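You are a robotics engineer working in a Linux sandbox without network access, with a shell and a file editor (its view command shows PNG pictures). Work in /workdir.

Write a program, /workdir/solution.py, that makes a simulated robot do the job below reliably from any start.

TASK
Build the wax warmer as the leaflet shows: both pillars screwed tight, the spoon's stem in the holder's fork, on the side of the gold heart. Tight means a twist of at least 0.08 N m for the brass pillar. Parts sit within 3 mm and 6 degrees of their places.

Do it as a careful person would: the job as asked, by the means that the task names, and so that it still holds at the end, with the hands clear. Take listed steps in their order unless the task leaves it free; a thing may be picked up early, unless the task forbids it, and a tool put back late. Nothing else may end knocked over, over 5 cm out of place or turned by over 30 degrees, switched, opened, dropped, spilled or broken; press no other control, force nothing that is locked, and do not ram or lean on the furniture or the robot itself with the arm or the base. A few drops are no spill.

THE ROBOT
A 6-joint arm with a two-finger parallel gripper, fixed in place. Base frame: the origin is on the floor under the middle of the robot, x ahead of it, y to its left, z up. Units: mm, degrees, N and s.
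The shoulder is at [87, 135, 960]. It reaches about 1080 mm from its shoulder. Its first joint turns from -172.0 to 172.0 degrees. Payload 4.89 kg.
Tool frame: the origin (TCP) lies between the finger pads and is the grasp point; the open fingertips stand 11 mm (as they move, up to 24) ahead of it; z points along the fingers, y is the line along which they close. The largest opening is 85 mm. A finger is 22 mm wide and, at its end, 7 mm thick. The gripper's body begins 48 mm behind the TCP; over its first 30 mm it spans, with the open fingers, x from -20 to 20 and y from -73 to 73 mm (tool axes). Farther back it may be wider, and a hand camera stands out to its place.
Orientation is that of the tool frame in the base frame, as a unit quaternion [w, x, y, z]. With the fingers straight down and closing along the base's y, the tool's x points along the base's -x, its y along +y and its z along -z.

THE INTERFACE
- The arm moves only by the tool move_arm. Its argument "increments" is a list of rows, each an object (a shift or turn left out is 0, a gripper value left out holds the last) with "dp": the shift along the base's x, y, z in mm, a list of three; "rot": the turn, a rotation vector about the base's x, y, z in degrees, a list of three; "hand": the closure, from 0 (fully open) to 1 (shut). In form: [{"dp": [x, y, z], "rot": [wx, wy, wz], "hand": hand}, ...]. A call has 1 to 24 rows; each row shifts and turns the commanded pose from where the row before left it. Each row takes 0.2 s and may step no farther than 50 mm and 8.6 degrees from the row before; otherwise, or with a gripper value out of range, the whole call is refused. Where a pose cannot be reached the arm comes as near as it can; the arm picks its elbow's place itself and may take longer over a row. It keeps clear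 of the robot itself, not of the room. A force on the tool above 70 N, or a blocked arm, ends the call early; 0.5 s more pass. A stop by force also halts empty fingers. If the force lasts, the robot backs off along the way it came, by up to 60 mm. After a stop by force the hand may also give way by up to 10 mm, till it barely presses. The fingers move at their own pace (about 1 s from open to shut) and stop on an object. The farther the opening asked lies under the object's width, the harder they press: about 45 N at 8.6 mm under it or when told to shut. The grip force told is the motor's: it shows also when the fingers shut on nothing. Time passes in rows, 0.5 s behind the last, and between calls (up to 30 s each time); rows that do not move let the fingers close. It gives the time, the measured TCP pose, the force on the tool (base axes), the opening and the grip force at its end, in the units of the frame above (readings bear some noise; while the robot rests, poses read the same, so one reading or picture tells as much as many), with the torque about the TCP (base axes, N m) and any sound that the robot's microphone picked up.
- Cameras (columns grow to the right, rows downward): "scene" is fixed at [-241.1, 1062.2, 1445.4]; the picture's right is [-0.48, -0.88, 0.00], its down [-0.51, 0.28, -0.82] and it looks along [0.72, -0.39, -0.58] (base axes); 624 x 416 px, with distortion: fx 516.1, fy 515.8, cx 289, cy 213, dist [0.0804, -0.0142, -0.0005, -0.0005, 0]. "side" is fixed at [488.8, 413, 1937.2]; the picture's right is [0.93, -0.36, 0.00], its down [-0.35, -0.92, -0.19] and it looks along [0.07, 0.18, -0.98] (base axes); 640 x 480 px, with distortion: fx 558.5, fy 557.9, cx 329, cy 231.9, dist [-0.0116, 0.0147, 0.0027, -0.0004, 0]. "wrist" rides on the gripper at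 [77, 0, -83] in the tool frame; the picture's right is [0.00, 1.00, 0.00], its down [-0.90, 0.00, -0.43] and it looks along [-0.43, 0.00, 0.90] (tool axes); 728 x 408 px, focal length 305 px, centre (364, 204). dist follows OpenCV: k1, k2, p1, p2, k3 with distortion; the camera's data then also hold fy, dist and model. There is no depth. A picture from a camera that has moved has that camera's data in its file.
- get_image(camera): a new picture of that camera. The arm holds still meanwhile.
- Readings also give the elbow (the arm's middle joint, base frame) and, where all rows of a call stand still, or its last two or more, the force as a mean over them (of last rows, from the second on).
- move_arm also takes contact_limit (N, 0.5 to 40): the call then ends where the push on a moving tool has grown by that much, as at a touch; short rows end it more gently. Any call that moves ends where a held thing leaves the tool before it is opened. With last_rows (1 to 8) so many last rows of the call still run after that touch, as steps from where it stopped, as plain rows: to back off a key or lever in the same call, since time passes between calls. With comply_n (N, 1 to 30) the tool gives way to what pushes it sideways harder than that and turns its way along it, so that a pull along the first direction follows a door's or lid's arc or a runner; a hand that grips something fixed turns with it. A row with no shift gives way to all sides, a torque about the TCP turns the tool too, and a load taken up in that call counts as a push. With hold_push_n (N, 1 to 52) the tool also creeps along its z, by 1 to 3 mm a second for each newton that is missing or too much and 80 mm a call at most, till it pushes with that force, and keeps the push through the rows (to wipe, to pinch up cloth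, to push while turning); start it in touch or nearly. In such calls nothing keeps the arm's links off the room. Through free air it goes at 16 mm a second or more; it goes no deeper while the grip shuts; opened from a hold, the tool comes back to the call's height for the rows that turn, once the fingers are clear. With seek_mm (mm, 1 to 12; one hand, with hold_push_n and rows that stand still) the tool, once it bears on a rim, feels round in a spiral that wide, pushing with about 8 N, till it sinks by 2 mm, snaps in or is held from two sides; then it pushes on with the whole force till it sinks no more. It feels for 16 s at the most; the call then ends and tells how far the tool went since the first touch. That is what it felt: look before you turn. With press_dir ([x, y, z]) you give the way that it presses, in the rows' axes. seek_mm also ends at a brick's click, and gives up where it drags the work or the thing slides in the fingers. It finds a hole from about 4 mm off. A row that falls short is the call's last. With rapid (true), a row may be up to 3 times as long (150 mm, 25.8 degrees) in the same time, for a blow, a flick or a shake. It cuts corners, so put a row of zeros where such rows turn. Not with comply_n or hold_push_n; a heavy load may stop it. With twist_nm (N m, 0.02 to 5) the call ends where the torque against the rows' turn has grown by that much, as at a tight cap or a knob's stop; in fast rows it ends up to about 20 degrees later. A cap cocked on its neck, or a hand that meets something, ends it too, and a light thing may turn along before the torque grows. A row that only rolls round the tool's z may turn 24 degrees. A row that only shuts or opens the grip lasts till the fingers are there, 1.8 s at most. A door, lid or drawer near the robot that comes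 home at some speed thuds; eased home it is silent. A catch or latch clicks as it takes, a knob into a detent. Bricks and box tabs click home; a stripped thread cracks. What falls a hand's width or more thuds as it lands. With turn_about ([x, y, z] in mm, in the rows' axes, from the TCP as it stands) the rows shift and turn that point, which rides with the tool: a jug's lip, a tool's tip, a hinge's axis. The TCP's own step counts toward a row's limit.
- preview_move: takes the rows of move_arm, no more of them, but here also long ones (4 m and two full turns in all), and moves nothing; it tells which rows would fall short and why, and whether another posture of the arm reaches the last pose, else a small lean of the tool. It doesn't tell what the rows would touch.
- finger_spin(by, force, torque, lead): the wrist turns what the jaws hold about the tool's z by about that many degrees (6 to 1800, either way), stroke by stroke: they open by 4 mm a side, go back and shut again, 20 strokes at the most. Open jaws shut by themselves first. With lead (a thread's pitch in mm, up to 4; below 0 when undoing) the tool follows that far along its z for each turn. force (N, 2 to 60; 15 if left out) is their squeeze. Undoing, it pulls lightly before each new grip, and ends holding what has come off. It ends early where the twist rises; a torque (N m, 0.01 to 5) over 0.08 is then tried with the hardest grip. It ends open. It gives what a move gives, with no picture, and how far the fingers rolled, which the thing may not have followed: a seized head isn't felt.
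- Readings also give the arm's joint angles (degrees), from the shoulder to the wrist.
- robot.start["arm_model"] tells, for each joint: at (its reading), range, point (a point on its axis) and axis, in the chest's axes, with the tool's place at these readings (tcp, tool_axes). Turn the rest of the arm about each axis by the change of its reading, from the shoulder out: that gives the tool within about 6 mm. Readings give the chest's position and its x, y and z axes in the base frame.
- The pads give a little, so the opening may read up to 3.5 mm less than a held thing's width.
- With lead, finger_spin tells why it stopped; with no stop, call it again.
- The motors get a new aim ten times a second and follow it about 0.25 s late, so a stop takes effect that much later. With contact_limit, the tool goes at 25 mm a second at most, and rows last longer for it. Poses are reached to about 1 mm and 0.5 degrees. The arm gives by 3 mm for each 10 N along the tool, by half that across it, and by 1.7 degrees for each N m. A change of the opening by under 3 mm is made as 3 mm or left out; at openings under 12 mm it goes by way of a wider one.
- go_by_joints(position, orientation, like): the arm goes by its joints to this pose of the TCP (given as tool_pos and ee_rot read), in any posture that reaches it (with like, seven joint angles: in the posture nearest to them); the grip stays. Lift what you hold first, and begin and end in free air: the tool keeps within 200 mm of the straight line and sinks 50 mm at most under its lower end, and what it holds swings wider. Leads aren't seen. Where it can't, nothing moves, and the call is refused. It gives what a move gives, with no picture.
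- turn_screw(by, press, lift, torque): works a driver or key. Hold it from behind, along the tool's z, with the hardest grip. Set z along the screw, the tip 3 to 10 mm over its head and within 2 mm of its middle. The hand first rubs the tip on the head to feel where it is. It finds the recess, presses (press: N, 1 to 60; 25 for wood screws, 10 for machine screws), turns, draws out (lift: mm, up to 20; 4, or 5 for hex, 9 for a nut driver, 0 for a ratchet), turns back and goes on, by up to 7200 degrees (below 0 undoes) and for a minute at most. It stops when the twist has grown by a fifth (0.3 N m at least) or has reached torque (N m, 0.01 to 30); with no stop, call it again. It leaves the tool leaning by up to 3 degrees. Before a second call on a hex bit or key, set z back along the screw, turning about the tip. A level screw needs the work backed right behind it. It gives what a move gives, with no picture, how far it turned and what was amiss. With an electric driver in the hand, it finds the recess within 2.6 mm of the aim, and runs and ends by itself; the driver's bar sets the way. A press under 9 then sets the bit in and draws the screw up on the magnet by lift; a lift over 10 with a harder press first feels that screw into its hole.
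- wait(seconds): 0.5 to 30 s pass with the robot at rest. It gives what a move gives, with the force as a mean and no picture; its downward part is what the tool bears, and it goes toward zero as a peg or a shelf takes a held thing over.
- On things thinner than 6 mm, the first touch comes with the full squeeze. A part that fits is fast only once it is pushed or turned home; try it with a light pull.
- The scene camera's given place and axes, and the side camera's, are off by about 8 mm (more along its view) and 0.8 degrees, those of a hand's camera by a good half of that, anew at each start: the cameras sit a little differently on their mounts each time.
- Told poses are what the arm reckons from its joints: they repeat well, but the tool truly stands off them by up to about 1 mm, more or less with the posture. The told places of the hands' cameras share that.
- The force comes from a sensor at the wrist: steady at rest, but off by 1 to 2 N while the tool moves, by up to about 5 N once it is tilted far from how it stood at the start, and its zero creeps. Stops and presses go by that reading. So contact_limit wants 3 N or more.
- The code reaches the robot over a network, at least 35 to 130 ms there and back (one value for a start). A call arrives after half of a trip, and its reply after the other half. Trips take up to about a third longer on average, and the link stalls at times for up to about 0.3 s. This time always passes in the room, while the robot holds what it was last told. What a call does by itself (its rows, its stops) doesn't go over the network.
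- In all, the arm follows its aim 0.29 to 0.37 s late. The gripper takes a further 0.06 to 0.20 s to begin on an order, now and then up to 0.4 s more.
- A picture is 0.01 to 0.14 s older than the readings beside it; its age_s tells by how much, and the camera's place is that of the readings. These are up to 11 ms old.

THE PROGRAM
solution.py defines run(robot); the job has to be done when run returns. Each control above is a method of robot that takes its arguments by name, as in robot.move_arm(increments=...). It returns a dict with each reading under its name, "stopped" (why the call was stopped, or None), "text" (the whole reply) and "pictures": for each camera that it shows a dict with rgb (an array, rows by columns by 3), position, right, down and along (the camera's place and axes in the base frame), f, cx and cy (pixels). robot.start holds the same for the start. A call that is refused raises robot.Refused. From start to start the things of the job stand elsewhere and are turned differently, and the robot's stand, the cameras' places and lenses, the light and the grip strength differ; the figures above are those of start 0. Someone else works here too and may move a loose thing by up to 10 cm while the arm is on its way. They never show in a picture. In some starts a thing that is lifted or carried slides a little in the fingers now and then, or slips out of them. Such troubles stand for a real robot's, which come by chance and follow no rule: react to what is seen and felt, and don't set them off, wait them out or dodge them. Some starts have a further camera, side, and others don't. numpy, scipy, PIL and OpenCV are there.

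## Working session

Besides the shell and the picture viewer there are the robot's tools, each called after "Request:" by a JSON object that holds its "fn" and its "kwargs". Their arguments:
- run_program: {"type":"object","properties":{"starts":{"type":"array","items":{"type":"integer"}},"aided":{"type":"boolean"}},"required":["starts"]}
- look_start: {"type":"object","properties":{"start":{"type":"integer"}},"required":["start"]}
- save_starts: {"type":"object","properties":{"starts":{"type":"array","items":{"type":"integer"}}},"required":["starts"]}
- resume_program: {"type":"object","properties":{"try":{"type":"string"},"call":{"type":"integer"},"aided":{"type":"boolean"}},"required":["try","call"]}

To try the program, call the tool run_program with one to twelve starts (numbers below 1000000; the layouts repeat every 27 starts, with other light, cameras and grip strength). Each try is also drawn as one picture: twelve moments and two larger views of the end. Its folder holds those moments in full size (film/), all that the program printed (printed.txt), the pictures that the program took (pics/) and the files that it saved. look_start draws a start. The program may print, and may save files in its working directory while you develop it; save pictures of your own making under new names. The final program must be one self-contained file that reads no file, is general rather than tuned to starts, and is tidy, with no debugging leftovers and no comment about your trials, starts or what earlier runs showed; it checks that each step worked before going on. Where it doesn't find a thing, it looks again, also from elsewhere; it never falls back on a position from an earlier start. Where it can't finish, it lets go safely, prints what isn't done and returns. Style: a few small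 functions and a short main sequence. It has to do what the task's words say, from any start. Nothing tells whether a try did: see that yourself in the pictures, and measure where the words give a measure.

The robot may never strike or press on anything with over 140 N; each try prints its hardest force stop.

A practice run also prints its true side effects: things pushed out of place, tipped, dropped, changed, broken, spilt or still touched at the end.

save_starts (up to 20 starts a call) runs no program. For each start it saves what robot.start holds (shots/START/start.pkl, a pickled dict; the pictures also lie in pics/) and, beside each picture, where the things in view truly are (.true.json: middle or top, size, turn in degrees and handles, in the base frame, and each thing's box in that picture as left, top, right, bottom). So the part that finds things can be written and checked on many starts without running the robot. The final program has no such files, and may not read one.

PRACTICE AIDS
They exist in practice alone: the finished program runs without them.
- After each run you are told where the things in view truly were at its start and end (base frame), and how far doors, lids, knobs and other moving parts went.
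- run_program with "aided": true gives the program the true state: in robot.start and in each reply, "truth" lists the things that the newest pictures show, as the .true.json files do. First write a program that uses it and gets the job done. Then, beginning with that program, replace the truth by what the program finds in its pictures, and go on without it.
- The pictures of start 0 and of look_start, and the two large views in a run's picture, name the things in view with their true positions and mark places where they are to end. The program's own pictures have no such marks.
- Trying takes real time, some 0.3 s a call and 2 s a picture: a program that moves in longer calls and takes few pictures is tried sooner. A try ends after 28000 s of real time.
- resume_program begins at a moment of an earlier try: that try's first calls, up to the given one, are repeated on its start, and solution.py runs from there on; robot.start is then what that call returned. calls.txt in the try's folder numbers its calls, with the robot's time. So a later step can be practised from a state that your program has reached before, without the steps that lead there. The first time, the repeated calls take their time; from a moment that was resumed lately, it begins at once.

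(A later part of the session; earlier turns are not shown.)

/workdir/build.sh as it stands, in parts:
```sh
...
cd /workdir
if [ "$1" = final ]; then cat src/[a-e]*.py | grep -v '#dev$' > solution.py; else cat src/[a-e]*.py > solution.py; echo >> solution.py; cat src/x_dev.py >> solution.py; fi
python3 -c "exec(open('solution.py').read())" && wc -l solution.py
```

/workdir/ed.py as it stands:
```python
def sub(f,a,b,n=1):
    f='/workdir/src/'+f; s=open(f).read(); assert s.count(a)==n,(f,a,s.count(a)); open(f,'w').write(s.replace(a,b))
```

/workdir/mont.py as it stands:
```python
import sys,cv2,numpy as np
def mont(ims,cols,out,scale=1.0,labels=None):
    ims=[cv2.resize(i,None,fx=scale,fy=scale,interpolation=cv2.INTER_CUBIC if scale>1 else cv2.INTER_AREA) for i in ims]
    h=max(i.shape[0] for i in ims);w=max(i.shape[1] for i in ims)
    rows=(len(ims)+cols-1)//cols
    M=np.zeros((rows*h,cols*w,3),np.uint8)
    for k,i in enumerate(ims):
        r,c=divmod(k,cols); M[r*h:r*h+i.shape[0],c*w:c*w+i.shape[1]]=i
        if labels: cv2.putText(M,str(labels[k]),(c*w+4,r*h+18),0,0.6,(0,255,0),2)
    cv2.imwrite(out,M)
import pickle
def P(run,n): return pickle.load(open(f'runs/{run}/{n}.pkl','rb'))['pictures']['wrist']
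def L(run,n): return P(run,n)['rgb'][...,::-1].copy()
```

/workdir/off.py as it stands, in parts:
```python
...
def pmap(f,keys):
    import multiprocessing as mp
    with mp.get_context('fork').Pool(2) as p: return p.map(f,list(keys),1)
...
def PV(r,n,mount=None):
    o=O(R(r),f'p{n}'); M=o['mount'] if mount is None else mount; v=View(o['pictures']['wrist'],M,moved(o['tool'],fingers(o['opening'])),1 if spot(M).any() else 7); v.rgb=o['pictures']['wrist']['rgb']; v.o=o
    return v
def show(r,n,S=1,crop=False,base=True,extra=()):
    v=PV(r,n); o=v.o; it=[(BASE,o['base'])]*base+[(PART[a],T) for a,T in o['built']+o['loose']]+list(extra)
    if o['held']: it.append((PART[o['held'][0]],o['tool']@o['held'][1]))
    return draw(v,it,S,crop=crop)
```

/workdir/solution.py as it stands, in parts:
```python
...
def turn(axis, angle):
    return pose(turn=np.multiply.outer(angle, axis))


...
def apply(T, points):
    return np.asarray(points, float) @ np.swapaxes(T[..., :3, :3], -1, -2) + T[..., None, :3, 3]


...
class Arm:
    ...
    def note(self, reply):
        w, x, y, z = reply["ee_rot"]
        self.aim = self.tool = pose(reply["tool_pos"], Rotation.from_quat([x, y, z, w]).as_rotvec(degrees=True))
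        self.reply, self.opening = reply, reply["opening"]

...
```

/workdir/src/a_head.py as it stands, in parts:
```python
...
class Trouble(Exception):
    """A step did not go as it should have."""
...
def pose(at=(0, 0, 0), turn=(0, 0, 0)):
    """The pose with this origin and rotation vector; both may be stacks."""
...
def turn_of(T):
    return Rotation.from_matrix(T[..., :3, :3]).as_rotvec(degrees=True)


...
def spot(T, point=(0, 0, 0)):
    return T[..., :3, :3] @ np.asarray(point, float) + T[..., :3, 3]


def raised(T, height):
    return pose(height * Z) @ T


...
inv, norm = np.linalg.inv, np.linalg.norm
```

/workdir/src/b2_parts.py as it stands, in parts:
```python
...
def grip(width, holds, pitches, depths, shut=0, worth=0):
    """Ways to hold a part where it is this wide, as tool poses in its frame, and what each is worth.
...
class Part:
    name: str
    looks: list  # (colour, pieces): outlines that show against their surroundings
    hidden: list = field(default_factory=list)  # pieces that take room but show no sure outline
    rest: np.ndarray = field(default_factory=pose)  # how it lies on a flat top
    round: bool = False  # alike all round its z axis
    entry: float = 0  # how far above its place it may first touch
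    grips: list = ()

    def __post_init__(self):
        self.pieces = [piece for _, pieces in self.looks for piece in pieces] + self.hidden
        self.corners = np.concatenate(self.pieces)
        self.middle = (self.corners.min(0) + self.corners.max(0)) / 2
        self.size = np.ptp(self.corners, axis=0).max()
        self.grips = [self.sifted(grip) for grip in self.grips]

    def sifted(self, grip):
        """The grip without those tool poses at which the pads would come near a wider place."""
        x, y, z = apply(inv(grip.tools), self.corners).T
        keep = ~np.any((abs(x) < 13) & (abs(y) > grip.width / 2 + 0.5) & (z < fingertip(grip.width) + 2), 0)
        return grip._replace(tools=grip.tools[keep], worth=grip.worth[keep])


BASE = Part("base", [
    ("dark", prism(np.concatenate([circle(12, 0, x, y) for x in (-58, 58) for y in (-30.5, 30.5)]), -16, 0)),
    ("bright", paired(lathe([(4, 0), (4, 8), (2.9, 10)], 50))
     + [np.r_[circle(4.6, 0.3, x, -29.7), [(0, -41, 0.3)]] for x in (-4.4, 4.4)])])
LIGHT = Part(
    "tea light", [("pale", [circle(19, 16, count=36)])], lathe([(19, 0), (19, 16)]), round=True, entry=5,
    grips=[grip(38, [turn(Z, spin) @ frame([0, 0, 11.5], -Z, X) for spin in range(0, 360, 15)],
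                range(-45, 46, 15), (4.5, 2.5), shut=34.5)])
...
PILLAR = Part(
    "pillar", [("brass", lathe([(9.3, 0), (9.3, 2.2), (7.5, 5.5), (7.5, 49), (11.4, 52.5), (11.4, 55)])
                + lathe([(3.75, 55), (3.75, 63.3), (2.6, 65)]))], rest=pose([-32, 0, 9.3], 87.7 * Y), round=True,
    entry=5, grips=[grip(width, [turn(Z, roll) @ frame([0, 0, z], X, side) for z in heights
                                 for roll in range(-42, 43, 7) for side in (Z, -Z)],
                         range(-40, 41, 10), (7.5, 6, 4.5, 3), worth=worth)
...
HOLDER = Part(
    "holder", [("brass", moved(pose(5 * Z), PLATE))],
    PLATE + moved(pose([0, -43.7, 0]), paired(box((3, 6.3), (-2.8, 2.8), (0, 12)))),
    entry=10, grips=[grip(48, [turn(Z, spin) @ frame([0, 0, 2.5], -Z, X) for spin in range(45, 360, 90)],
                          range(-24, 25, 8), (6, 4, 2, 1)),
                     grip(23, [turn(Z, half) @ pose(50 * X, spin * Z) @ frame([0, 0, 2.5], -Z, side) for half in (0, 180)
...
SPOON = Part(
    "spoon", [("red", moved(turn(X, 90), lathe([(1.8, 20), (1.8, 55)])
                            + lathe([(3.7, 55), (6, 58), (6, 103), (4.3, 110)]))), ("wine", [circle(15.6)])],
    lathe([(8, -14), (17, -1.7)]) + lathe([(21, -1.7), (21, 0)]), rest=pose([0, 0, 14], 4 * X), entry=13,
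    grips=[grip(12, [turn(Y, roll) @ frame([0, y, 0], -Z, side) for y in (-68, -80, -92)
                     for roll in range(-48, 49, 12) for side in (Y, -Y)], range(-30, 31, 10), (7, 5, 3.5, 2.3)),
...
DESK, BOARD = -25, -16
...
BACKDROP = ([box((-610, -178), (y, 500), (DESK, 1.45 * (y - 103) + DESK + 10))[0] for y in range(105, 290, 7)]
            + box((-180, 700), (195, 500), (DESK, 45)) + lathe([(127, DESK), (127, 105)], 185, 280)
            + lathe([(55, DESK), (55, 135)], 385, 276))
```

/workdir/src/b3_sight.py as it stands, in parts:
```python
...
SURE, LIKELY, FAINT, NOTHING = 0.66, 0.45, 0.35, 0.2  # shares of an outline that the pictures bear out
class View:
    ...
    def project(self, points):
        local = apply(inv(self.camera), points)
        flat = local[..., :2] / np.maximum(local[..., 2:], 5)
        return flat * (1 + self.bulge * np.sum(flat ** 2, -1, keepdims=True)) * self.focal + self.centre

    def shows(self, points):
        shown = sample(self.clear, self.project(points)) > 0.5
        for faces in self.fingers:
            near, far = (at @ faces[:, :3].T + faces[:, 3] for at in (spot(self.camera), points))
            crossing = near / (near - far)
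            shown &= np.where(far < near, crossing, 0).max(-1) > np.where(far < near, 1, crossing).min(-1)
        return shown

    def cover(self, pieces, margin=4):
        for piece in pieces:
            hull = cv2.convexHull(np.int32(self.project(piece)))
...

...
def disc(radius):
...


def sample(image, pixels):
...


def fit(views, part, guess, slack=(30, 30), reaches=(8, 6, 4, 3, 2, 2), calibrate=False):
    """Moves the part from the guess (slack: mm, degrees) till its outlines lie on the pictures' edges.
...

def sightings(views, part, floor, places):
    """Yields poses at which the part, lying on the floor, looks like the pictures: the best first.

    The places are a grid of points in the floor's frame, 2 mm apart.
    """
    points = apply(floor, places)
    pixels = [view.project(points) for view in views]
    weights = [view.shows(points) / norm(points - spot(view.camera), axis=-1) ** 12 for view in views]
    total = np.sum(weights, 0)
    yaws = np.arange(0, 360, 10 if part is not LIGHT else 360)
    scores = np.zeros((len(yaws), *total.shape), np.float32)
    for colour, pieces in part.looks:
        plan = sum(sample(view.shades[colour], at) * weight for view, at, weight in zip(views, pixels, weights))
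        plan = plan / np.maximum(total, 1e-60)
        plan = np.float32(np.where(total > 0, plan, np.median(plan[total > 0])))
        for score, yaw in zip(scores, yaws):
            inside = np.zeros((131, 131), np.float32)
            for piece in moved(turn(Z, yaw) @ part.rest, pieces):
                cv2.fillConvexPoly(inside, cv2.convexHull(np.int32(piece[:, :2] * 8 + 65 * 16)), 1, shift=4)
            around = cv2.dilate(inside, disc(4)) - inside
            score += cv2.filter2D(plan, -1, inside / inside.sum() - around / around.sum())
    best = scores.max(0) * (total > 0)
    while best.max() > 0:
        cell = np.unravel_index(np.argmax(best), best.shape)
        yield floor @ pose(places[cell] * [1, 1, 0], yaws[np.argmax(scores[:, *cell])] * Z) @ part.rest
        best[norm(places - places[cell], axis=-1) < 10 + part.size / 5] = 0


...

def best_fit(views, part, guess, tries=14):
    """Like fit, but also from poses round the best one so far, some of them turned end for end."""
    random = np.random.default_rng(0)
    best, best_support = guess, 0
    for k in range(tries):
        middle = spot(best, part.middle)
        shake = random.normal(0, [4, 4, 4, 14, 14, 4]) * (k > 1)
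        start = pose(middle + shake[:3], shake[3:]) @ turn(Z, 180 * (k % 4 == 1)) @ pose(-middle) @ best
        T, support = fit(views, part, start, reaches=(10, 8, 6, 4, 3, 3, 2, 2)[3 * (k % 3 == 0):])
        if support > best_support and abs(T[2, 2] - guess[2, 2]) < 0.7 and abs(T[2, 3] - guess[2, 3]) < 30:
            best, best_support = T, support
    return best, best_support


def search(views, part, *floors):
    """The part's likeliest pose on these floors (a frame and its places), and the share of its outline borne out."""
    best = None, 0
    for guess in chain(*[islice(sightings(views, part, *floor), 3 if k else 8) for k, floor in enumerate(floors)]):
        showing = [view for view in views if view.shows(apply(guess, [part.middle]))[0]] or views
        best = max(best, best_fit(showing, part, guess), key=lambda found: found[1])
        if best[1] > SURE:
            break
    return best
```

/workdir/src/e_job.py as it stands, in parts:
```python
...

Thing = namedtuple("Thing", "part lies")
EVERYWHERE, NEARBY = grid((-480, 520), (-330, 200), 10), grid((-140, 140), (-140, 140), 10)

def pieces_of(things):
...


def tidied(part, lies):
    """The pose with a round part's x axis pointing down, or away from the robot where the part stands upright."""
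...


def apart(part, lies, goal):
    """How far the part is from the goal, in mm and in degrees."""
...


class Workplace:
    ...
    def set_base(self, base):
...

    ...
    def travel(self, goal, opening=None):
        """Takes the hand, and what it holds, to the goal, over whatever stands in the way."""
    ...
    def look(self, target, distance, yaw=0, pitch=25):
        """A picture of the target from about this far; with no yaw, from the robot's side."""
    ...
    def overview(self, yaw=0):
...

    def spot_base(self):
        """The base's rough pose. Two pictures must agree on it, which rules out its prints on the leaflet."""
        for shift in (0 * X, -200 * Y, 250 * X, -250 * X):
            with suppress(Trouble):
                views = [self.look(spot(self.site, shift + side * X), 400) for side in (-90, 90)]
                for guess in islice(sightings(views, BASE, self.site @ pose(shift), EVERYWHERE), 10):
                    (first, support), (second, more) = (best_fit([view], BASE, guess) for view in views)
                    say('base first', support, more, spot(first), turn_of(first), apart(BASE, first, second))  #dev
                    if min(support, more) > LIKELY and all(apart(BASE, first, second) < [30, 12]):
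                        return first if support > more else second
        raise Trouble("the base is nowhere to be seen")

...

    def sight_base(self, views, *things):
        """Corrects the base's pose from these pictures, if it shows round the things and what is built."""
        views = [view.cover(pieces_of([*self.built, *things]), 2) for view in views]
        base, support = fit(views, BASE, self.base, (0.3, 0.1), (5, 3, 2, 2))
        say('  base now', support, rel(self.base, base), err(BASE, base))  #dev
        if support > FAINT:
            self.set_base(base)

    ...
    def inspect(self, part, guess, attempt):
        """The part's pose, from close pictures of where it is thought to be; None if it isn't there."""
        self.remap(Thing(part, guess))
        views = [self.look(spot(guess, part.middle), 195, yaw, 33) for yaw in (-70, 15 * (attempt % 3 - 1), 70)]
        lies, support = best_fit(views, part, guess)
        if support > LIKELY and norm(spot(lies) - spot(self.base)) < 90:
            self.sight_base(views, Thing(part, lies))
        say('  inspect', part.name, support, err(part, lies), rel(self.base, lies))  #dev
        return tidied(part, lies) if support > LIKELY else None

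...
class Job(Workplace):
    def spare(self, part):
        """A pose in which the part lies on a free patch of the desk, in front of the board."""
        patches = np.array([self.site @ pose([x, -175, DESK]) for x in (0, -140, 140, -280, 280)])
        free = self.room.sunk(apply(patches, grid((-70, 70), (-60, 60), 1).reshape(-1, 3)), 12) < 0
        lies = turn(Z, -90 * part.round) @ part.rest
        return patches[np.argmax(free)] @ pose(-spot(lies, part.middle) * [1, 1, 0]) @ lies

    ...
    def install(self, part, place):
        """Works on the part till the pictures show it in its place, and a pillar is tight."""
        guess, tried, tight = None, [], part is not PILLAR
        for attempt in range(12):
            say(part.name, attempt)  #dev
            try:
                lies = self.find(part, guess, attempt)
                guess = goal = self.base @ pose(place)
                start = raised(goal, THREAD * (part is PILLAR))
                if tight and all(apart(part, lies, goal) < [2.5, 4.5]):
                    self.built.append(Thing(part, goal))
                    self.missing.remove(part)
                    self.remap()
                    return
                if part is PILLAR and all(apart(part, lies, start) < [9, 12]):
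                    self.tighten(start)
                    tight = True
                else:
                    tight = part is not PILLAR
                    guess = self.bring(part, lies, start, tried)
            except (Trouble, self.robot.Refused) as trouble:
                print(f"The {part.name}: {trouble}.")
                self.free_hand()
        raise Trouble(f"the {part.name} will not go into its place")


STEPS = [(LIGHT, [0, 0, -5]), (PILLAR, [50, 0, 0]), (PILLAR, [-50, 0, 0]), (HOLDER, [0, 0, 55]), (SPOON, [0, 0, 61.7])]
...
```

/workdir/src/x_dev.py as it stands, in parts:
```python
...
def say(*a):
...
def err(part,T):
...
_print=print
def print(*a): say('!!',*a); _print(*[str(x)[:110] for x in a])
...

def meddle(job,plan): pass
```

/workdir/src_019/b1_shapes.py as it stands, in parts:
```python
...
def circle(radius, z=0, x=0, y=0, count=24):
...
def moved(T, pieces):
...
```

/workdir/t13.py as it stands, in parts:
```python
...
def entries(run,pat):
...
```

```bash
cd /workdir && python3 - <<'EOF'
from ed import sub
sub('b3_sight.py','''            around = cv2.dilate(inside, disc(4)) - inside
            score += cv2.filter2D(plan, -1, inside / inside.sum() - around / around.sum())
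''','''            inside, around = (mask / mask.sum() for mask in (inside, cv2.dilate(inside, disc(4)) - inside))
            mean, square = (cv2.filter2D(plan ** power, -1, (inside + around) / 2) for power in (1, 2))
            score += cv2.filter2D(plan, -1, inside - around) / np.sqrt(square - mean ** 2 + EPS ** 2)
''')
EOF
cat > t20.py <<'EOF'
from t14 import *
import off
def one(k):
    d,ns=k; vs=[PV(d,n) for n in ns]; site=vs[0].o['site']; out=[]
    tb=[t for v in vs for t in v.o['truth'] if t['name'].endswith('base')][0]['centre']
    for off.EPS in (10,.1,.05,.02):
        r=[i for i,g in enumerate(islice(sightings(vs,BASE,site,EVERYWHERE),40)) if norm(spot(g)[:2]-tb[:2])<25]
        out.append(r[0] if r else 99)
    return out
def parts(k):
    d,n=k; vs=[PV(d,n-i) for i in (2,1,0)]; o=vs[0].o; site=o['site']; out=[]
    TT={(t['name'],tuple(t['centre'])):t for v in vs for t in v.o['truth']}
    for v in vs: v.cover(moved(site,BACKDROP),1)
    for part in (SPOON,HOLDER,LIGHT,PILLAR):
        C=[t['centre'] for t in TT.values() if t['name'].endswith(part.name)]; row=[]
        for off.EPS in (10,.1,.05,.02):
            G=list(islice(sightings(vs,part,raised(site,BOARD),EVERYWHERE),12))
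            row.append(max(min([i for i,g in enumerate(G) if norm(spot(g,part.middle)[:2]-c[:2])<20]+[99]) for c in C))
        out.append(row)
        for c in C:
            for v in vs: v.cover([circle(60 if part in (SPOON,HOLDER) else 0.1,c[2],c[0],c[1])],1) if part is HOLDER else 0
    return out
if __name__=='__main__':
    K=[('021_start18',(1,2)),('019_start6',(1,2)),('019_start6',(1,3)),('019_start6',(1,4))]+[(d.split('/')[1],(1,n)) for d in sorted(glob.glob('runs/02[01]_*')+glob.glob('runs/019_*')) for n in (2,) if not d.endswith(('1_start18','9_start6'))]
    print(np.array(pmap(one,K)).T)
    K=[]
    for r in ('019','020','021'):
        seen=set()
        for d,n,l in entries(r,'survey spoon'):
            if d not in seen: seen.add(d); K.append((d,n))
    A=np.array(pmap(parts,K))
    for i,nm in enumerate(('spoon','holder','light','pillar')): print(nm); print(A[:,i].T)
EOF
python3 t20.py
```

```text
[[ 1  0  0  1  0  2  2  2  4  1  1 99  1  1  3  1  0  1  3  0 10  0  4  2  0  2  1  3]
 [ 0  0  0  0  0  0  0  0  0  0  0 99  0  0  0  0  0  0  0  0  0  0  0  0  0  0  0  0]
 [ 0  0  0  0  0  0  0  0  0  0  0 99  0  0  0  0  0  0  0  0  0  0  0  0  0  0  0  0]
 [ 0  0  0  0  0  0  0  0  0  0  0 99  0  0  0  0  0  0  0  0  0  0  0  0  0  0  0  0]]
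spoon
[[0 0 0 0 0 0 0 0 0 0 0 0 0 0 0 0 0 0 0 0 0 0 0 0 0]
 [0 0 0 0 0 0 0 0 0 0 0 0 0 0 0 0 0 0 0 0 0 0 0 0 0]
 [0 0 0 0 0 0 0 0 0 0 0 0 0 0 0 0 0 0 0 0 0 0 0 0 0]
 [0 0 0 0 0 0 0 0 0 0 0 0 0 0 0 0 0 0 0 0 0 0 0 0 0]]
holder
[[0 0 0 0 0 0 0 0 0 0 0 0 0 0 0 0 0 0 0 0 0 0 0 0 0]
 [0 0 0 0 0 0 0 0 0 0 0 0 0 0 0 0 0 0 0 0 0 0 0 0 0]
 [0 0 0 0 0 0 0 0 0 0 0 0 0 0 0 0 0 0 0 0 0 0 0 0 0]
 [0 0 0 0 0 0 0 0 0 0 0 0 0 0 0 0 0 0 0 0 0 0 0 0 0]]
light
[[0 0 0 0 0 0 0 0 0 0 0 0 0 0 0 0 0 0 0 0 0 0 0 0 0]
 [0 0 0 0 0 0 0 0 0 0 0 0 0 0 0 0 0 0 0 0 0 0 0 0 0]
 [0 0 0 0 0 0 0 0 0 0 0 0 0 0 0 0 0 0 0 0 0 0 0 0 0]
 [0 0 0 0 0 0 0 0 0 0 0 0 0 0 0 0 0 0 0 0 0 0 0 0 0]]
pillar
[[1 1 1 1 1 1 1 1 1 1 1 1 1 1 1 1 1 1 1 1 1 1 1 1 1]
 [1 1 1 1 1 1 1 1 1 1 1 1 1 1 1 1 1 1 1 1 1 1 1 1 1]
 [1 1 1 1 1 1 1 1 1 1 1 1 1 1 1 1 1 1 1 1 1 1 1 1 1]
 [1 1 1 1 1 1 1 1 1 1 1 1 1 1 1 1 1 1 1 1 1 1 1 1 1]]
```

```bash
cd /workdir && python3 - <<'EOF'
from ed import sub
sub('b3_sight.py','EPS ** 2','0.05 ** 2')
EOF
python3 -c "
from t14 import *
vs=[PV('019_start5',n) for n in (1,2)]; site=vs[0].o['site']
print([t for v in vs for t in v.o['truth'] if t['name'].endswith('base')])
for V in (vs,vs[:1]):
  for g in islice(sightings(V,BASE,site,EVERYWHERE),3): print(spot(g),turn_of(g))
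mont([show('019_start5',n) for n in (1,2)],2,'v/a.png',1)"
```

```text
[{'name': 'iron warmer base', 'centre': [598.0, 513.0, 772.0], 'size': [140.0, 85.0, 26.0], 'yaw': -45.0, 'tilt': 0, 'foot_top_z': [759.0, 785.0], 'n': 1}, {'name': 'iron warmer base', 'centre': [598.0, 513.0, 772.0], 'size': [140.0, 85.0, 26.0], 'yaw': -45.0, 'tilt': 0, 'foot_top_z': [759.0, 785.0], 'n': 2}]
[1013.21  441.55  775.  ] [  0.     0.   178.22]
[520.43 824.82 775.  ] [  0.     0.   -41.78]
[1093.25  288.19  775.  ] [  -0.     -0.   -161.78]
[1013.21  441.55  775.  ] [  0.     0.   178.22]
[1093.25  288.19  775.  ] [  -0.     -0.   -161.78]
[675.65 944.52 775.  ] [  0.     0.   -81.78]
```

View /workdir/v/a.png

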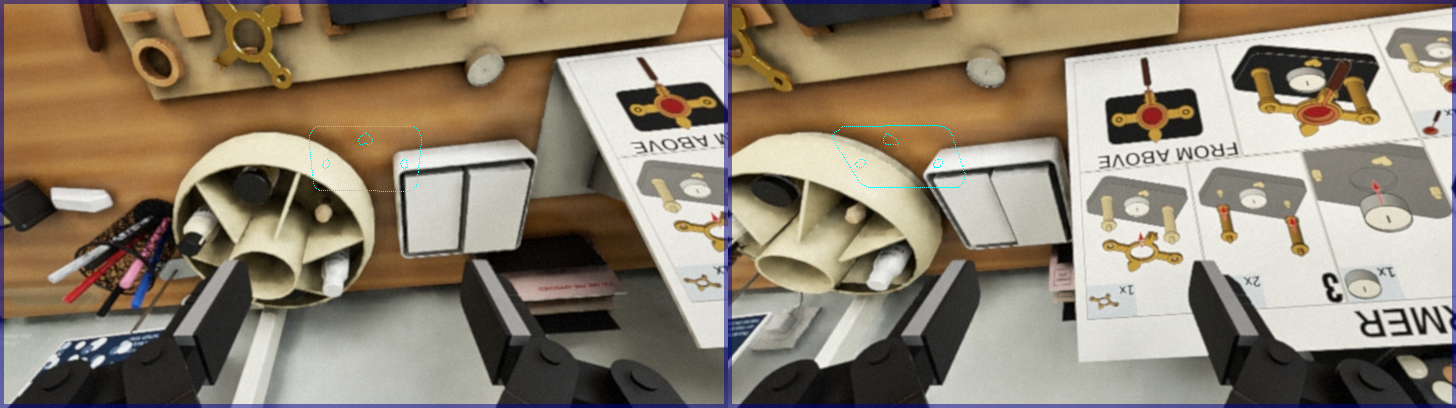

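```bash
cd /workdir && python3 - <<'EOF'
import re
s=open('src/e_job.py').read()
a=s.index('    def spot_base(self)'); b=s.index('    def sight_base(')
s=s[:a]+'''    def spot_base(self, near):
        """The base's rough pose. Two pictures must agree on it, which rules out its prints on the leaflet."""
        views = [self.look(spot(near, side * X), 400) for side in (-90, 90)]
        for guess in islice(sightings(views, BASE, near, EVERYWHERE), 5):
            (first, support), (second, more) = (best_fit([view], BASE, guess) for view in views)
            say('base first', support, more, spot(first), turn_of(first), apart(BASE, first, second))  #dev
            if min(support, more) > LIKELY and all(apart(BASE, first, second) < [30, 12]):
                return first if support > more else second
        raise Trouble("the base is not there")

    def calibrate(self):
        """Finds the base's exact pose and how the camera sits on the hand, from pictures all round the base."""
        ways = (100, 25), (45, 48), (0, 17), (-45, 48), (-100, 25)
        views = self.overview() + [self.look(spot(self.base), 200, *way) for way in ways]
        told = views[0].camera @ inv(self.mount)
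        base, support = fit([view.cover(pieces_of(self.built)) for view in views], BASE, self.base,
                            reaches=(12, 10, 8, 6, 4, 3, 2, 2, 2), calibrate=True)
        if support < LIKELY:
            raise Trouble("the pictures of the base do not agree")
        self.mount = inv(told) @ views[0].camera
        self.set_base(base)
        say('base', support, spot(base), turn_of(base), 'mount', spot(self.mount), turn_of(self.mount), err(BASE, base))  #dev

    def find_base(self):
        for near in [self.site @ pose([x, y, 0]) for x in (0, 250, -250) for y in (-80, -220)]:
            with suppress(Trouble):
                self.set_base(self.spot_base(near))
                return self.calibrate()
        raise Trouble("the base is nowhere to be seen")

'''+s[b:]
open('src/e_job.py','w').write(s)
EOF
python3 sm.py 021 16,22 | awk '/tea light/{c=7} c&&c--' | head -42; echo; python3 sm.py 021 20 'inspect tea|!!|survey tea|last look' | head -8; echo; python3 sm.py 021 14 'plan|halt|inspect spoon|gripped|laid' | tail -16
```

```text
[60/p15]   inspect tea light 0.96 e[-0.2  0.5  1.8] tilt 21/21 d[-35.9 102.  -18.1] r[ -4.4  29.2 160.4]
[60/p15]   plan [ -inf 24.79] tilt 29.49 45.00 open 49 grasp [-11.1   -6.41  24.32] 
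[75/p16]   laid down 0 0 d[ 0.3  0.4 -0.2] r[-0.2  0.2  0.2]  opening: 37.6 |  CONTACT
[90/p19]   inspect tea light 1.00 e[ 0.1 -0.2  1.8] tilt 1/0 d[ 140.  -174.   -24.6] r[  1.2  -0.3 122.6]
[90/p19]   plan [29.42  -inf] tilt 1.00 0.00 open 49 grasp [ 0.    0.   29.63] 
[103/p21]   in hand 0.89 d[ 1.8  0.2 -2.5] r[-0.6 -0.  -0. ] prior e[-0.7  0.1  6.8] tilt 0/1 fit e[ 0.8 -0.9  4.3] tilt 1/1
[107/p21]   lowered d[ 0.5 -0.2  6.7] r[-0.3 -0.2 -0.1]  opening: 37.2 |  CONTACT
[108/p21]   pressed d[ 0.8 -1.4  3.7] r[ 0.3 -0.3  0.1]  opening: 37.2 | 
[109/p21]   sought d[ 0.4 -1.8 -2.3] r[ 0.1 -0.   0.1]  opening: 37.2 |  the tool went since the first touch: [-0.4, -0.3, -5.9] | it sank and bears again, or is held from two
[124/p24]   inspect tea light 1.00 e[ 0.5 -0.4  2.1] tilt 0/0 d[-0.4 -0.6 -4.5] r[ 0.3  0.4 -0.3]
[148/p30]   inspect pillar 0.73 e[ 0.1 -0.4  2.8] tilt 88/86 d[ -23.1 -145.9  -15.1] r[-98.  -26.3  90.4]
[148/p30]   plan [23.59  -inf] tilt 27.69 60.00 open 26 grasp [-15.66  -1.92  36.11] 
[157/p31]    halt  opening: 0.0 |  the held thing left the tool
[157/p31] !! The pillar: the held thing left the tool
[173/p34]   inspect pillar 0.12 e[165.4  26.2  56.7] tilt 20/86 d[52.6  5.8  9.7] r[-21.9 -20.2 167.2]
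[197/p40]   inspect pillar 0.69 e[0.1 0.3 2.7] tilt 89/86 d[ -23.3 -154.4  -14.5] r[-113.3    9.4  112.7]
[60/p15]   inspect tea light 0.87 e[ 1.4  0.2 -0.1] tilt 4/0 d[-178.8  -50.7  -16.3] r[ -4.1   3.4 172.9]
[60/p15]   plan [29.4 -inf] tilt 3.52 0.00 open 49 grasp [ 0.    0.   29.63] 
[77/p17]   in hand 0.96 d[0.1 0.5 0.4] r[ 1.  -1.1 -0. ] prior e[-0.1 -0.2  0.2] tilt 0/3 fit e[0.2 0.1 0.6] tilt 1/3
[81/p17]   lowered d[-0.9  0.3  2.4] r[-0.1 -0.1  0.3]  opening: 37.2 |  CONTACT
[82/p17]   pressed d[-0.5  0.1  1.2] r[-0.  -0.1  0.3]  opening: 37.2 | 
[97/p20]   inspect tea light 1.00 e[0.8 0.7 1. ] tilt 7/7 d[ 1.   0.8 -2.2] r[   8.2    6.8 -176.3]
[97/p20]   plan [29.35  -inf] tilt 6.92 0.00 open 49 grasp [ 0.   -0.   29.63] 
[110/p22]   in hand 0.98 d[0.1 0.6 0.1] r[ 0.1 -0.8 -0.1] prior e[ 0.3 -1.3  1.9] tilt 0/1 fit e[ 0.4 -0.7  2. ] tilt 1/1
[114/p22]   lowered d[-0.2 -0.4  1.3] r[-0.1  0.  -0.1]  opening: 37.6 |  CONTACT
[115/p22]   pressed d[-0.1 -0.3  0.6] r[-0.1  0.  -0.1]  opening: 37.6 | 
[130/p25]   inspect tea light 0.99 e[0.5 0.1 0.8] tilt 0/0 d[-0.1  0.1 -4.5] r[  -0.1   -0.3 -176.9]
[154/p31]   inspect pillar 0.84 e[ 0.9 -0.   0.7] tilt 86/86 d[-28.6  91.2  -8. ] r[ 110.6    1.7 -115.4]
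[154/p31]   plan [20.17  -inf] tilt 16.06 70.00 open 26 grasp [-17.98  -4.48  33.74] 
[167/p33]   in hand 0.86 d[ 1.2 -0.9  0.5] r[-0.9  0.6  0.1] prior e[-0.4 -2.1 -0.1] tilt 0/1 fit e[ 0.6 -1.   0.4] tilt 1/1
[171/p33]   lowered d[ 0.3 -0.2  4.1] r[-0.1 -0.  -0.4]  opening: 15.6 |  CONTACT
[172/p33]   pressed d[-0.  -0.6 -0.1] r[ 0.1 -0.2 -0.6]  opening: 15.6 | 
[187/p36]   inspect pillar 0.84 e[0.9 0.7 0.2] tilt 1/0 d[49.7 -0.2  5.3] r[  0.9   0.5 178.1]

[48/p12]   survey tea light 0.86 e[ 0.3 -1.3 -1.8] tilt 3/0
[60/p15]   inspect tea light 0.80 e[ 0.2 -1.6 -0.9] tilt 4/0 d[-227.7  -70.5  -16.7] r[-2.6 -2.4  4. ]
[66/p16]   last look 0.10 d[ 0. -0. -0.] r[-0. -0.  0.]
[66/p16] !! The tea light: it has moved.
[82/p19]   inspect tea light 0.38 e[ 212.1 -114.7   -0.9] tilt 7/0 d[  2.3  -0.9 -16.7] r[   6.2   -8.7 -177.1]
[94/p22]   survey tea light 1.00 e[ 1.   0.6 -6.1] tilt 3/0
[106/p25]   inspect tea light 0.92 e[ 0.2 -1.8 -1. ] tilt 3/0 d[-264.4   15.6  -16.8] r[ -4.3   1.9 174.6]
[110/p26]   last look 0.81 d[-0.2  0.1  0. ] r[-0.1 -0.  -0. ]

[309/p58]   plan [26.95  -inf] tilt 1.08 0.00 open 59 grasp [-0.    0.   21.67] 
[316/p59]   gripped d[0.3 0.6 0. ] r[-0.1 -0.1 -0.1]  opening: 47.3 | 
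[368/p69]   inspect spoon 0.91 e[-0.3 -0.3  2.1] tilt 1/1 d[339.3   7.7 -10.6] r[ -0.7   1.1 -42.7]
[368/p69]   plan [28.82  -inf] tilt 1.28 0.00 open 23 grasp [ -0.   -68.    19.25] 
[375/p70]   gripped d[-0.3  0.2 -0.4] r[-0.1  0.1  0. ]  opening: 12.4 | 
[379/p70]    halt  opening: 0.0 |  the held thing left the tool
[395/p73]   inspect spoon 0.21 e[-115.5  101.9   68.2] tilt 16/4 d[ 2.4 -0.6 60.7] r[-1.5 15.5  7.1]
[419/p79]   inspect spoon 0.93 e[-0.2  0.2  2.4] tilt 4/4 d[180.9   3.3  -1.2] r[  4.2  -1.2 -27.9]
[419/p79]   plan [30.05  -inf] tilt 5.68 10.00 open 23 grasp [ -0.   -65.    16.99] 
[426/p80]   gripped d[0.  0.2 0.4] r[ 0.3 -0.1 -0.2]  opening: 12.4 | 
[430/p80]    halt  opening: 0.0 |  the held thing left the tool
[446/p83]   inspect spoon 0.18 e[-107.2  107.7   75. ] tilt 19/5 d[ 2.4  1.4 59.9] r[-11.4  15.8   6.9]
[470/p89]   inspect spoon 0.93 e[-0.5 -0.4  2.2] tilt 5/5 d[177.3  -3.6  -1.1] r[  4.6  -0.6 -23.4]
[470/p89]   plan [29.43  -inf] tilt 4.65 0.00 open 23 grasp [ -0.   -80.    17.25] 
[477/p90]   gripped d[ 0.1 -0.1  0.5] r[-0.2  0.  -0. ]  opening: 12.4 | 
[503/p94]   inspect spoon 0.88 e[-0.3 -0.2  2.4] tilt 0/0 d[ 0.6  0.5 62.3] r[-0.1 -0.3 -0.2]
```

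```bash
cd /workdir && python3 sm.py 021 14,15,16,17,19,20,21,22,23,24,25 'in hand|lowered|pressed|sought' | grep -B3 sought | cut -c1-150
```

```text
[208/p42]   in hand 0.79 d[ 2.  -0.   0.2] r[ 0.1 -2.   0.1] prior e[-2.   0.2  1.3] tilt 0/3 fit e[-1.1  0.3  1.5] tilt 2/3
[212/p42]   lowered d[ 0.8 -0.4  4.8] r[ 0.  -0.1  0.2]  opening: 15.6 |  CONTACT
[213/p42]   pressed d[ 0.6 -0.4  4.7] r[ 0.1 -0.5  0.1]  opening: 15.6 | 
[214/p42]   sought d[-1.   0.7  0.1] r[-0.1  0.1 -0.3]  opening: 15.6 |  the tool went since the first touch: [-1.8, 1.1, -4.7] | it sank and bears ag
--
[103/p21]   in hand 0.89 d[ 1.8  0.2 -2.5] r[-0.6 -0.  -0. ] prior e[-0.7  0.1  6.8] tilt 0/1 fit e[ 0.8 -0.9  4.3] tilt 1/1
[107/p21]   lowered d[ 0.5 -0.2  6.7] r[-0.3 -0.2 -0.1]  opening: 37.2 |  CONTACT
[108/p21]   pressed d[ 0.8 -1.4  3.7] r[ 0.3 -0.3  0.1]  opening: 37.2 | 
[109/p21]   sought d[ 0.4 -1.8 -2.3] r[ 0.1 -0.   0.1]  opening: 37.2 |  the tool went since the first touch: [-0.4, -0.3, -5.9] | it sank and bears a
[261/p52]   in hand 0.86 d[ 0.9 -0.1  1.4] r[0.  1.2 0. ] prior e[-1.6 -0.2  0.3] tilt 0/0 fit e[ 0.  -0.3  1.7] tilt 1/0
[265/p52]   lowered d[0.3 0.  4.5] r[0. 0. 0.]  opening: 15.6 |  CONTACT
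[266/p52]   pressed d[0.1 0.  4.4] r[ 0.1 -0.2  0.1]  opening: 15.6 | 
[267/p52]   sought d[-1.1 -0.9 -0.3] r[-0.  -0.1  0.3]  opening: 15.6 |  the tool went since the first touch: [-1.1, -0.5, -4.9] | it sank and bears a
[344/p66]   in hand 0.82 d[ 1.9 -0.1  1.6] r[ 0.1  3.1 -0.1] prior e[-4.1 -0.8  0.9] tilt 0/2 fit e[-0.5 -0.9  2.4] tilt 3/2
[348/p66]   lowered d[0.8 0.3 5.2] r[ 0.1  0.  -0. ]  opening: 15.6 |  CONTACT
[349/p66]   pressed d[0.7 0.3 5.2] r[ 0.2 -0.1 -0.1]  opening: 15.6 | 
[350/p66]   sought d[-1.   0.7  0.3] r[ 0.3  0.  -0.7]  opening: 15.6 |  the tool went since the first touch: [-1.8, 0.3, -4.9] | it sank and bears ag
--
[130/p28]   in hand 0.88 d[0.3 0.  0.6] r[ 0.7  0.6 -0. ] prior e[ 2.3 -0.9  0.3] tilt 0/1 fit e[ 1.8 -0.4  0.9] tilt 1/1
[134/p28]   lowered d[0.  0.1 4.3] r[-0.1 -0.1  0.1]  opening: 15.5 |  CONTACT
[135/p28]   pressed d[ 0.3 -0.1  4.2] r[0.2 0.2 0.1]  opening: 15.5 | 
[136/p28]   sought d[ 1.5  0.4 -0.6] r[-0.1 -0.1 -0.2]  opening: 15.5 |  the tool went since the first touch: [1.3, 0.3, -4.7] | it sank and bears aga
--
[240/p46]   in hand 0.86 d[ 1.3 -0.2  0.2] r[-0.  -0.5 -0. ] prior e[-0.7  0.5 -0.1] tilt 0/2 fit e[-0.2 -0.3  0.2] tilt 1/2
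[244/p46]   lowered d[ 0.6 -0.4  4. ] r[-0.1 -0.1 -0.2]  opening: 15.5 |  CONTACT
[245/p46]   pressed d[ 0.5 -0.3  4. ] r[-0.3 -0.2 -0.2]  opening: 15.5 | 
[246/p46]   sought d[-0.7 -0.2 -0.5] r[-0.1  0.2  0.2]  opening: 15.3 |  the tool went since the first touch: [-1.2, 0.1, -4.8] | it sank and bears ag
--
[247/p47]   in hand 0.86 d[0.2 1.  0.6] r[-0.   1.9 -0. ] prior e[-2.5  0.1 -0. ] tilt 0/1 fit e[-1.   0.7  0.6] tilt 2/1
[251/p47]   lowered d[ 0.1 -0.1  5.3] r[-0.1 -0.2  0.2]  opening: 15.6 |  CONTACT
[252/p47]   pressed d[-0.1 -0.2  5.2] r[-0.1 -0.4  0.1]  opening: 15.6 | 
[253/p47]   sought d[-1.5  0.1  0.3] r[ 0.2  0.1 -0.1]  opening: 15.6 |  the tool went since the first touch: [-1.3, 0.3, -4.9] | it sank and bears ag
--
[186/p36]   in hand 0.81 d[-0.1 -0.1  0.4] r[ 0.5  0.1 -0.2] prior e[-2.6  0.4  1.1] tilt 0/1 fit e[-2.7 -0.   1.5] tilt 1/1
[190/p36]   lowered d[ 0.2 -0.9  3.9] r[ 0.2 -0.2 -0. ]  opening: 15.6 |  CONTACT
[191/p36]   pressed d[ 0.1 -0.9  3.9] r[ 0.2 -0.4 -0. ]  opening: 15.6 | 
[192/p36]   sought d[-1.2 -0.1 -0.9] r[ 0.1  0.1 -0.9]  opening: 15.6 |  the tool went since the first touch: [-1.1, 0.9, -4.8] | it sank and bears ag
--
[132/p28]   in hand 0.77 d[0.1 2.2 1.3] r[1.3 3.1 0.1] prior e[-2.9  0.4 -0.7] tilt 0/1 fit e[-0.7  1.3  0.6] tilt 3/1
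[136/p28]   lowered d[-0.1 -0.3  3.4] r[ 0.3 -0.3  0.1]  opening: 15.5 |  CONTACT
[137/p28]   pressed d[-0.2 -0.3  3.4] r[ 0.3 -0.3  0.1]  opening: 15.5 | 
[138/p28]   sought d[-2.   1.  -1.7] r[ 0.8 -0.4 -0.3]  opening: 15.5 |  the tool went since the first touch: [-2.0, 1.3, -5.2] | it sank and bears ag
[213/p42]   in hand 0.86 d[-0.   0.9  0.1] r[0.7 0.7 0.1] prior e[-1.   0.7  0.8] tilt 0/0 fit e[-0.8  1.3  0.8] tilt 1/0
[217/p42]   lowered d[-0.  -0.4  4.4] r[ 0.1 -0.2 -0.2]  opening: 15.5 |  CONTACT
[218/p42]   pressed d[-0.1 -0.4  4.4] r[ 0.1 -0.3 -0.1]  opening: 15.5 | 
[219/p42]   sought d[-1.   0.6 -0.4] r[ 0.3 -0.2 -0.5]  opening: 15.5 |  the tool went since the first touch: [-1.1, 1.0, -4.9] | it sank and bears ag
```

```bash
cd /workdir && cat > t21.py <<'EOF'
from t14 import *
def one(k):
    d,n=k; o=PV(d,n+1).o; M=o['mount']; B=o['base']; vs=[PV(d,n-i,M) for i in (0,2,4)]; out=[]
    for part,pl in STEPS[:3]:
        T,q=best_fit(vs,part,B@pose(pl)); out+=[q,spot(inv(B)@T)[2]-pl[2]]
    return out
K=[(d,n) for r in ('019','020','021') for d,n,l in entries(r,r'\] base 0')]
print(np.array(pmap(one,K)).T.round(2))
EOF
python3 t21.py; grep -h "inspect pillar" runs/021*/log.txt | grep "tilt [0-9]/" | awk '{printf "%s ",$4}'
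```

```text
[[  0.38   0.23   0.42   0.37   0.28   0.28   0.42   0.39   0.35   0.35   0.34   0.3    0.3    0.28   0.35   0.39   0.23   0.22   0.34   0.41   0.27   0.37   0.43   0.27   0.32]
 [-10.53 -10.01 -14.11 -10.15   1.65 -12.58 -12.27 -16.06  -7.99 -11.56 -16.43  -3.58  -8.1  -10.62 -12.69  -8.52  -6.12  -1.71 -11.38 -16.01  -7.86 -15.32 -15.9  -13.52 -12.8 ]
 [  0.16   0.14   0.16   0.17   0.15   0.1    0.14   0.09   0.14   0.12   0.13   0.15   0.11   0.14   0.13   0.18   0.11   0.12   0.14   0.15   0.12   0.14   0.16   0.16   0.18]
 [-15.91 -15.15 -19.54  -2.54  -4.06  16.46   0.28  27.01   7.04  -1.66  -9.     4.67  26.69  -9.86  28.8    4.88   1.8   -4.73  -6.   -27.65  -5.49  -1.92 -21.76  23.18 -13.37]
 [  0.12   0.24   0.12   0.13   0.13   0.12   0.12   0.11   0.13   0.12   0.12   0.16   0.12   0.14   0.14   0.13   0.15   0.14   0.17   0.1    0.13   0.11   0.25   0.12   0.14]
 [ -4.19  -3.11   4.27 -29.73  -1.83   7.94   0.77  -8.39   4.15 -12.87 -12.07  10.32  11.5  -12.65   8.12   0.72 -13.64  -3.36   1.27   7.78  -0.16   6.57   1.37  -8.62   0.01]]
0.83 0.81 0.78 0.77 0.83 0.76 0.78 0.74 0.11 0.78 0.65 0.76 0.70 0.75 0.67 0.66 0.61 0.80 0.71 0.67 0.63 0.81 0.81 0.82 0.76 0.82 0.65 0.75 0.63 0.84 0.76 0.80 0.73 0.82 0.80 0.80 0.80 0.88 0.87 0.84 0.82 0.78 0.70 0.70 0.58 
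```

```bash
cd /workdir && python3 - <<'EOF'
from ed import sub
sub('b2_parts.py','''    rest: np.ndarray = field(default_factory=pose)  # how it lies on a flat top
''','''    rests: tuple = (pose(),)  # how it may lie on a flat top, the usual way first
    enough: float = 0.42  # the share of its outline that shows at the least where it is there
''')
sub('b2_parts.py','rest=pose([-32, 0, 9.3], 87.7 * Y), round=True,\n    entry=5, ','\n    rests=(pose([-32, 0, 9.3], 87.7 * Y), pose()), round=True, entry=5,\n    ')
sub('b2_parts.py','rest=pose([0, 0, 14], 4 * X)','rests=(pose([0, 0, 14], 4 * X),)')
sub('b2_parts.py','round=True, entry=5,\n    grips=[grip(38','enough=0.6, round=True, entry=5,\n    grips=[grip(38')
s=open('src/b3_sight.py').read()
a=s.index('def sightings('); b=s.index('def best_fit(')
s=s[:a]+'''def sightings(views, part, rest, floor, places):
    """Yields poses at which the part, at this rest on the floor, looks like the pictures: the best first.

    The places are a grid of points on the floor, in its frame and 2 mm apart.
    """
    height = np.concatenate(moved(rest, part.looks[0][1]))[:, 2].mean()
    points = apply(floor, places + height * Z)
    pixels = [view.project(points) for view in views]
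    weights = [view.shows(points) / norm(points - spot(view.camera), axis=-1) ** 12 for view in views]
    total = np.sum(weights, 0)
    yaws = np.arange(0, 360, 360 if part.round and rest[2, 2] > 0.9 else 10)
    scores = np.zeros((len(yaws), *total.shape), np.float32)
    for colour, pieces in part.looks:
        plan = sum(sample(view.shades[colour], at) * weight for view, at, weight in zip(views, pixels, weights))
        plan = plan / np.maximum(total, 1e-60)
        plan = np.float32(np.where(total > 0, plan, np.median(plan[total > 0])))
        for score, yaw in zip(scores, yaws):
            inside = np.zeros((131, 131), np.float32)
            for piece in moved(turn(Z, yaw) @ rest, pieces):
                cv2.fillConvexPoly(inside, cv2.convexHull(np.int32(piece[:, :2] * 8 + 65 * 16)), 1, shift=4)
            inside, around = (mask / mask.sum() for mask in (inside, cv2.dilate(inside, disc(4)) - inside))
            mean, square = (cv2.filter2D(plan ** power, -1, (inside + around) / 2) for power in (1, 2))
            score += cv2.filter2D(plan, -1, inside - around) / np.sqrt(square - mean ** 2 + 0.05 ** 2)
    best = scores.max(0) * (total > 0)
    while best.max() > 0:
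        cell = np.unravel_index(np.argmax(best), best.shape)
        yield floor @ pose(places[cell], yaws[np.argmax(scores[:, *cell])] * Z) @ rest
        best[norm(places - places[cell], axis=-1) < 10 + part.size / 5] = 0


def grid(xs, ys):
    return np.stack(np.meshgrid(np.arange(*xs, 2.0), np.arange(*ys, 2.0), [0]), -1)[:, :, 0]


'''+s[b:]
s=s.replace('''    for guess in chain(*[islice(sightings(views, part, *floor), 3 if k else 8) for k, floor in enumerate(floors)]):''',
'''    for guess in chain(*[islice(sightings(views, part, rest, *floor), 3) for floor in floors for rest in part.rests]):''')
open('src/b3_sight.py','w').write(s)
sub('e_job.py','grid((-480, 520), (-330, 200), 10), grid((-140, 140), (-140, 140), 10)','grid((-480, 520), (-330, 200)), grid((-140, 140), (-140, 140))')
sub('e_job.py','sightings(views, BASE, near, EVERYWHERE)','sightings(views, BASE, pose(), near, EVERYWHERE)')
sub('e_job.py','grid((-70, 70), (-60, 60), 1).reshape(-1, 3))','grid((-70, 70), (-60, 60)).reshape(-1, 3) + Z)')
sub('e_job.py','@ part.rest\n','@ part.rests[0]\n')
sub('e_job.py','if support > LIKELY and norm(spot(lies) - spot(self.base)) < 90','if support > part.enough and norm(spot(lies) - spot(self.base)) < 90')
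sub('e_job.py','tidied(part, lies) if support > LIKELY else None','tidied(part, lies) if support > part.enough else None')
sub('e_job.py','for attempt in range(12):','for attempt in range(ATTEMPTS):')
sub('e_job.py','''Thing = namedtuple(''','''ATTEMPTS = 12  # rounds of looking and acting, for each part
Thing = namedtuple(''')
sub('x_dev.py','def meddle(job,plan): pass','''DROPS={}
def meddle(job,plan):
    part=job.held.part
    if DROPS.get(part.name,0)<=0: return
    DROPS[part.name]-=1; rng=np.random.default_rng(int(job.arm.reply['time']*100)); go=job.arm.go
    def cut(*goals,**k):
        n=max(1,int(len(goals)*rng.uniform(.1,1.05))); say('  DROP',part.name,n,len(goals),spot(inv(job.base)@goals[min(n,len(goals))-1]@job.held.lies).round())
        rows=[];last=job.arm.aim
        for i,g in enumerate(goals[:n+1]):
            c=int(np.ceil(max(norm(spot(g)-spot(last))/20,norm(turn_of(g@inv(last)))/8.3,1)))
            rows+=[dict(dp=((spot(g)-spot(last))/c).tolist(),rot=(turn_of(g@inv(last))/c).tolist(),**({'hand':float(max(0,1-(job.arm.opening+8)/85))} if i>=n-1 else {}))]*c; last=g
        for f in range(0,len(rows),24): job.arm.note(job.robot.move_arm(increments=rows[f:f+24]))
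        job.held=None; raise Trouble('dropped on purpose')
    job.arm.go=cut
    try: job.travel(raised(plan.goal@plan.grasp,part.entry+14))
    finally: job.arm.go=go
''')
EOF
./build.sh; cat >> solution.py <<'EOF'

ATTEMPTS=16; DROPS.update({'tea light':3,'pillar':4,'holder':6,'spoon':6})
def print(*a): say('!!',*a); 'purpose' in a[0] or _print(*[str(x)[:80] for x in a])
EOF
```

```text
960 solution.py
```

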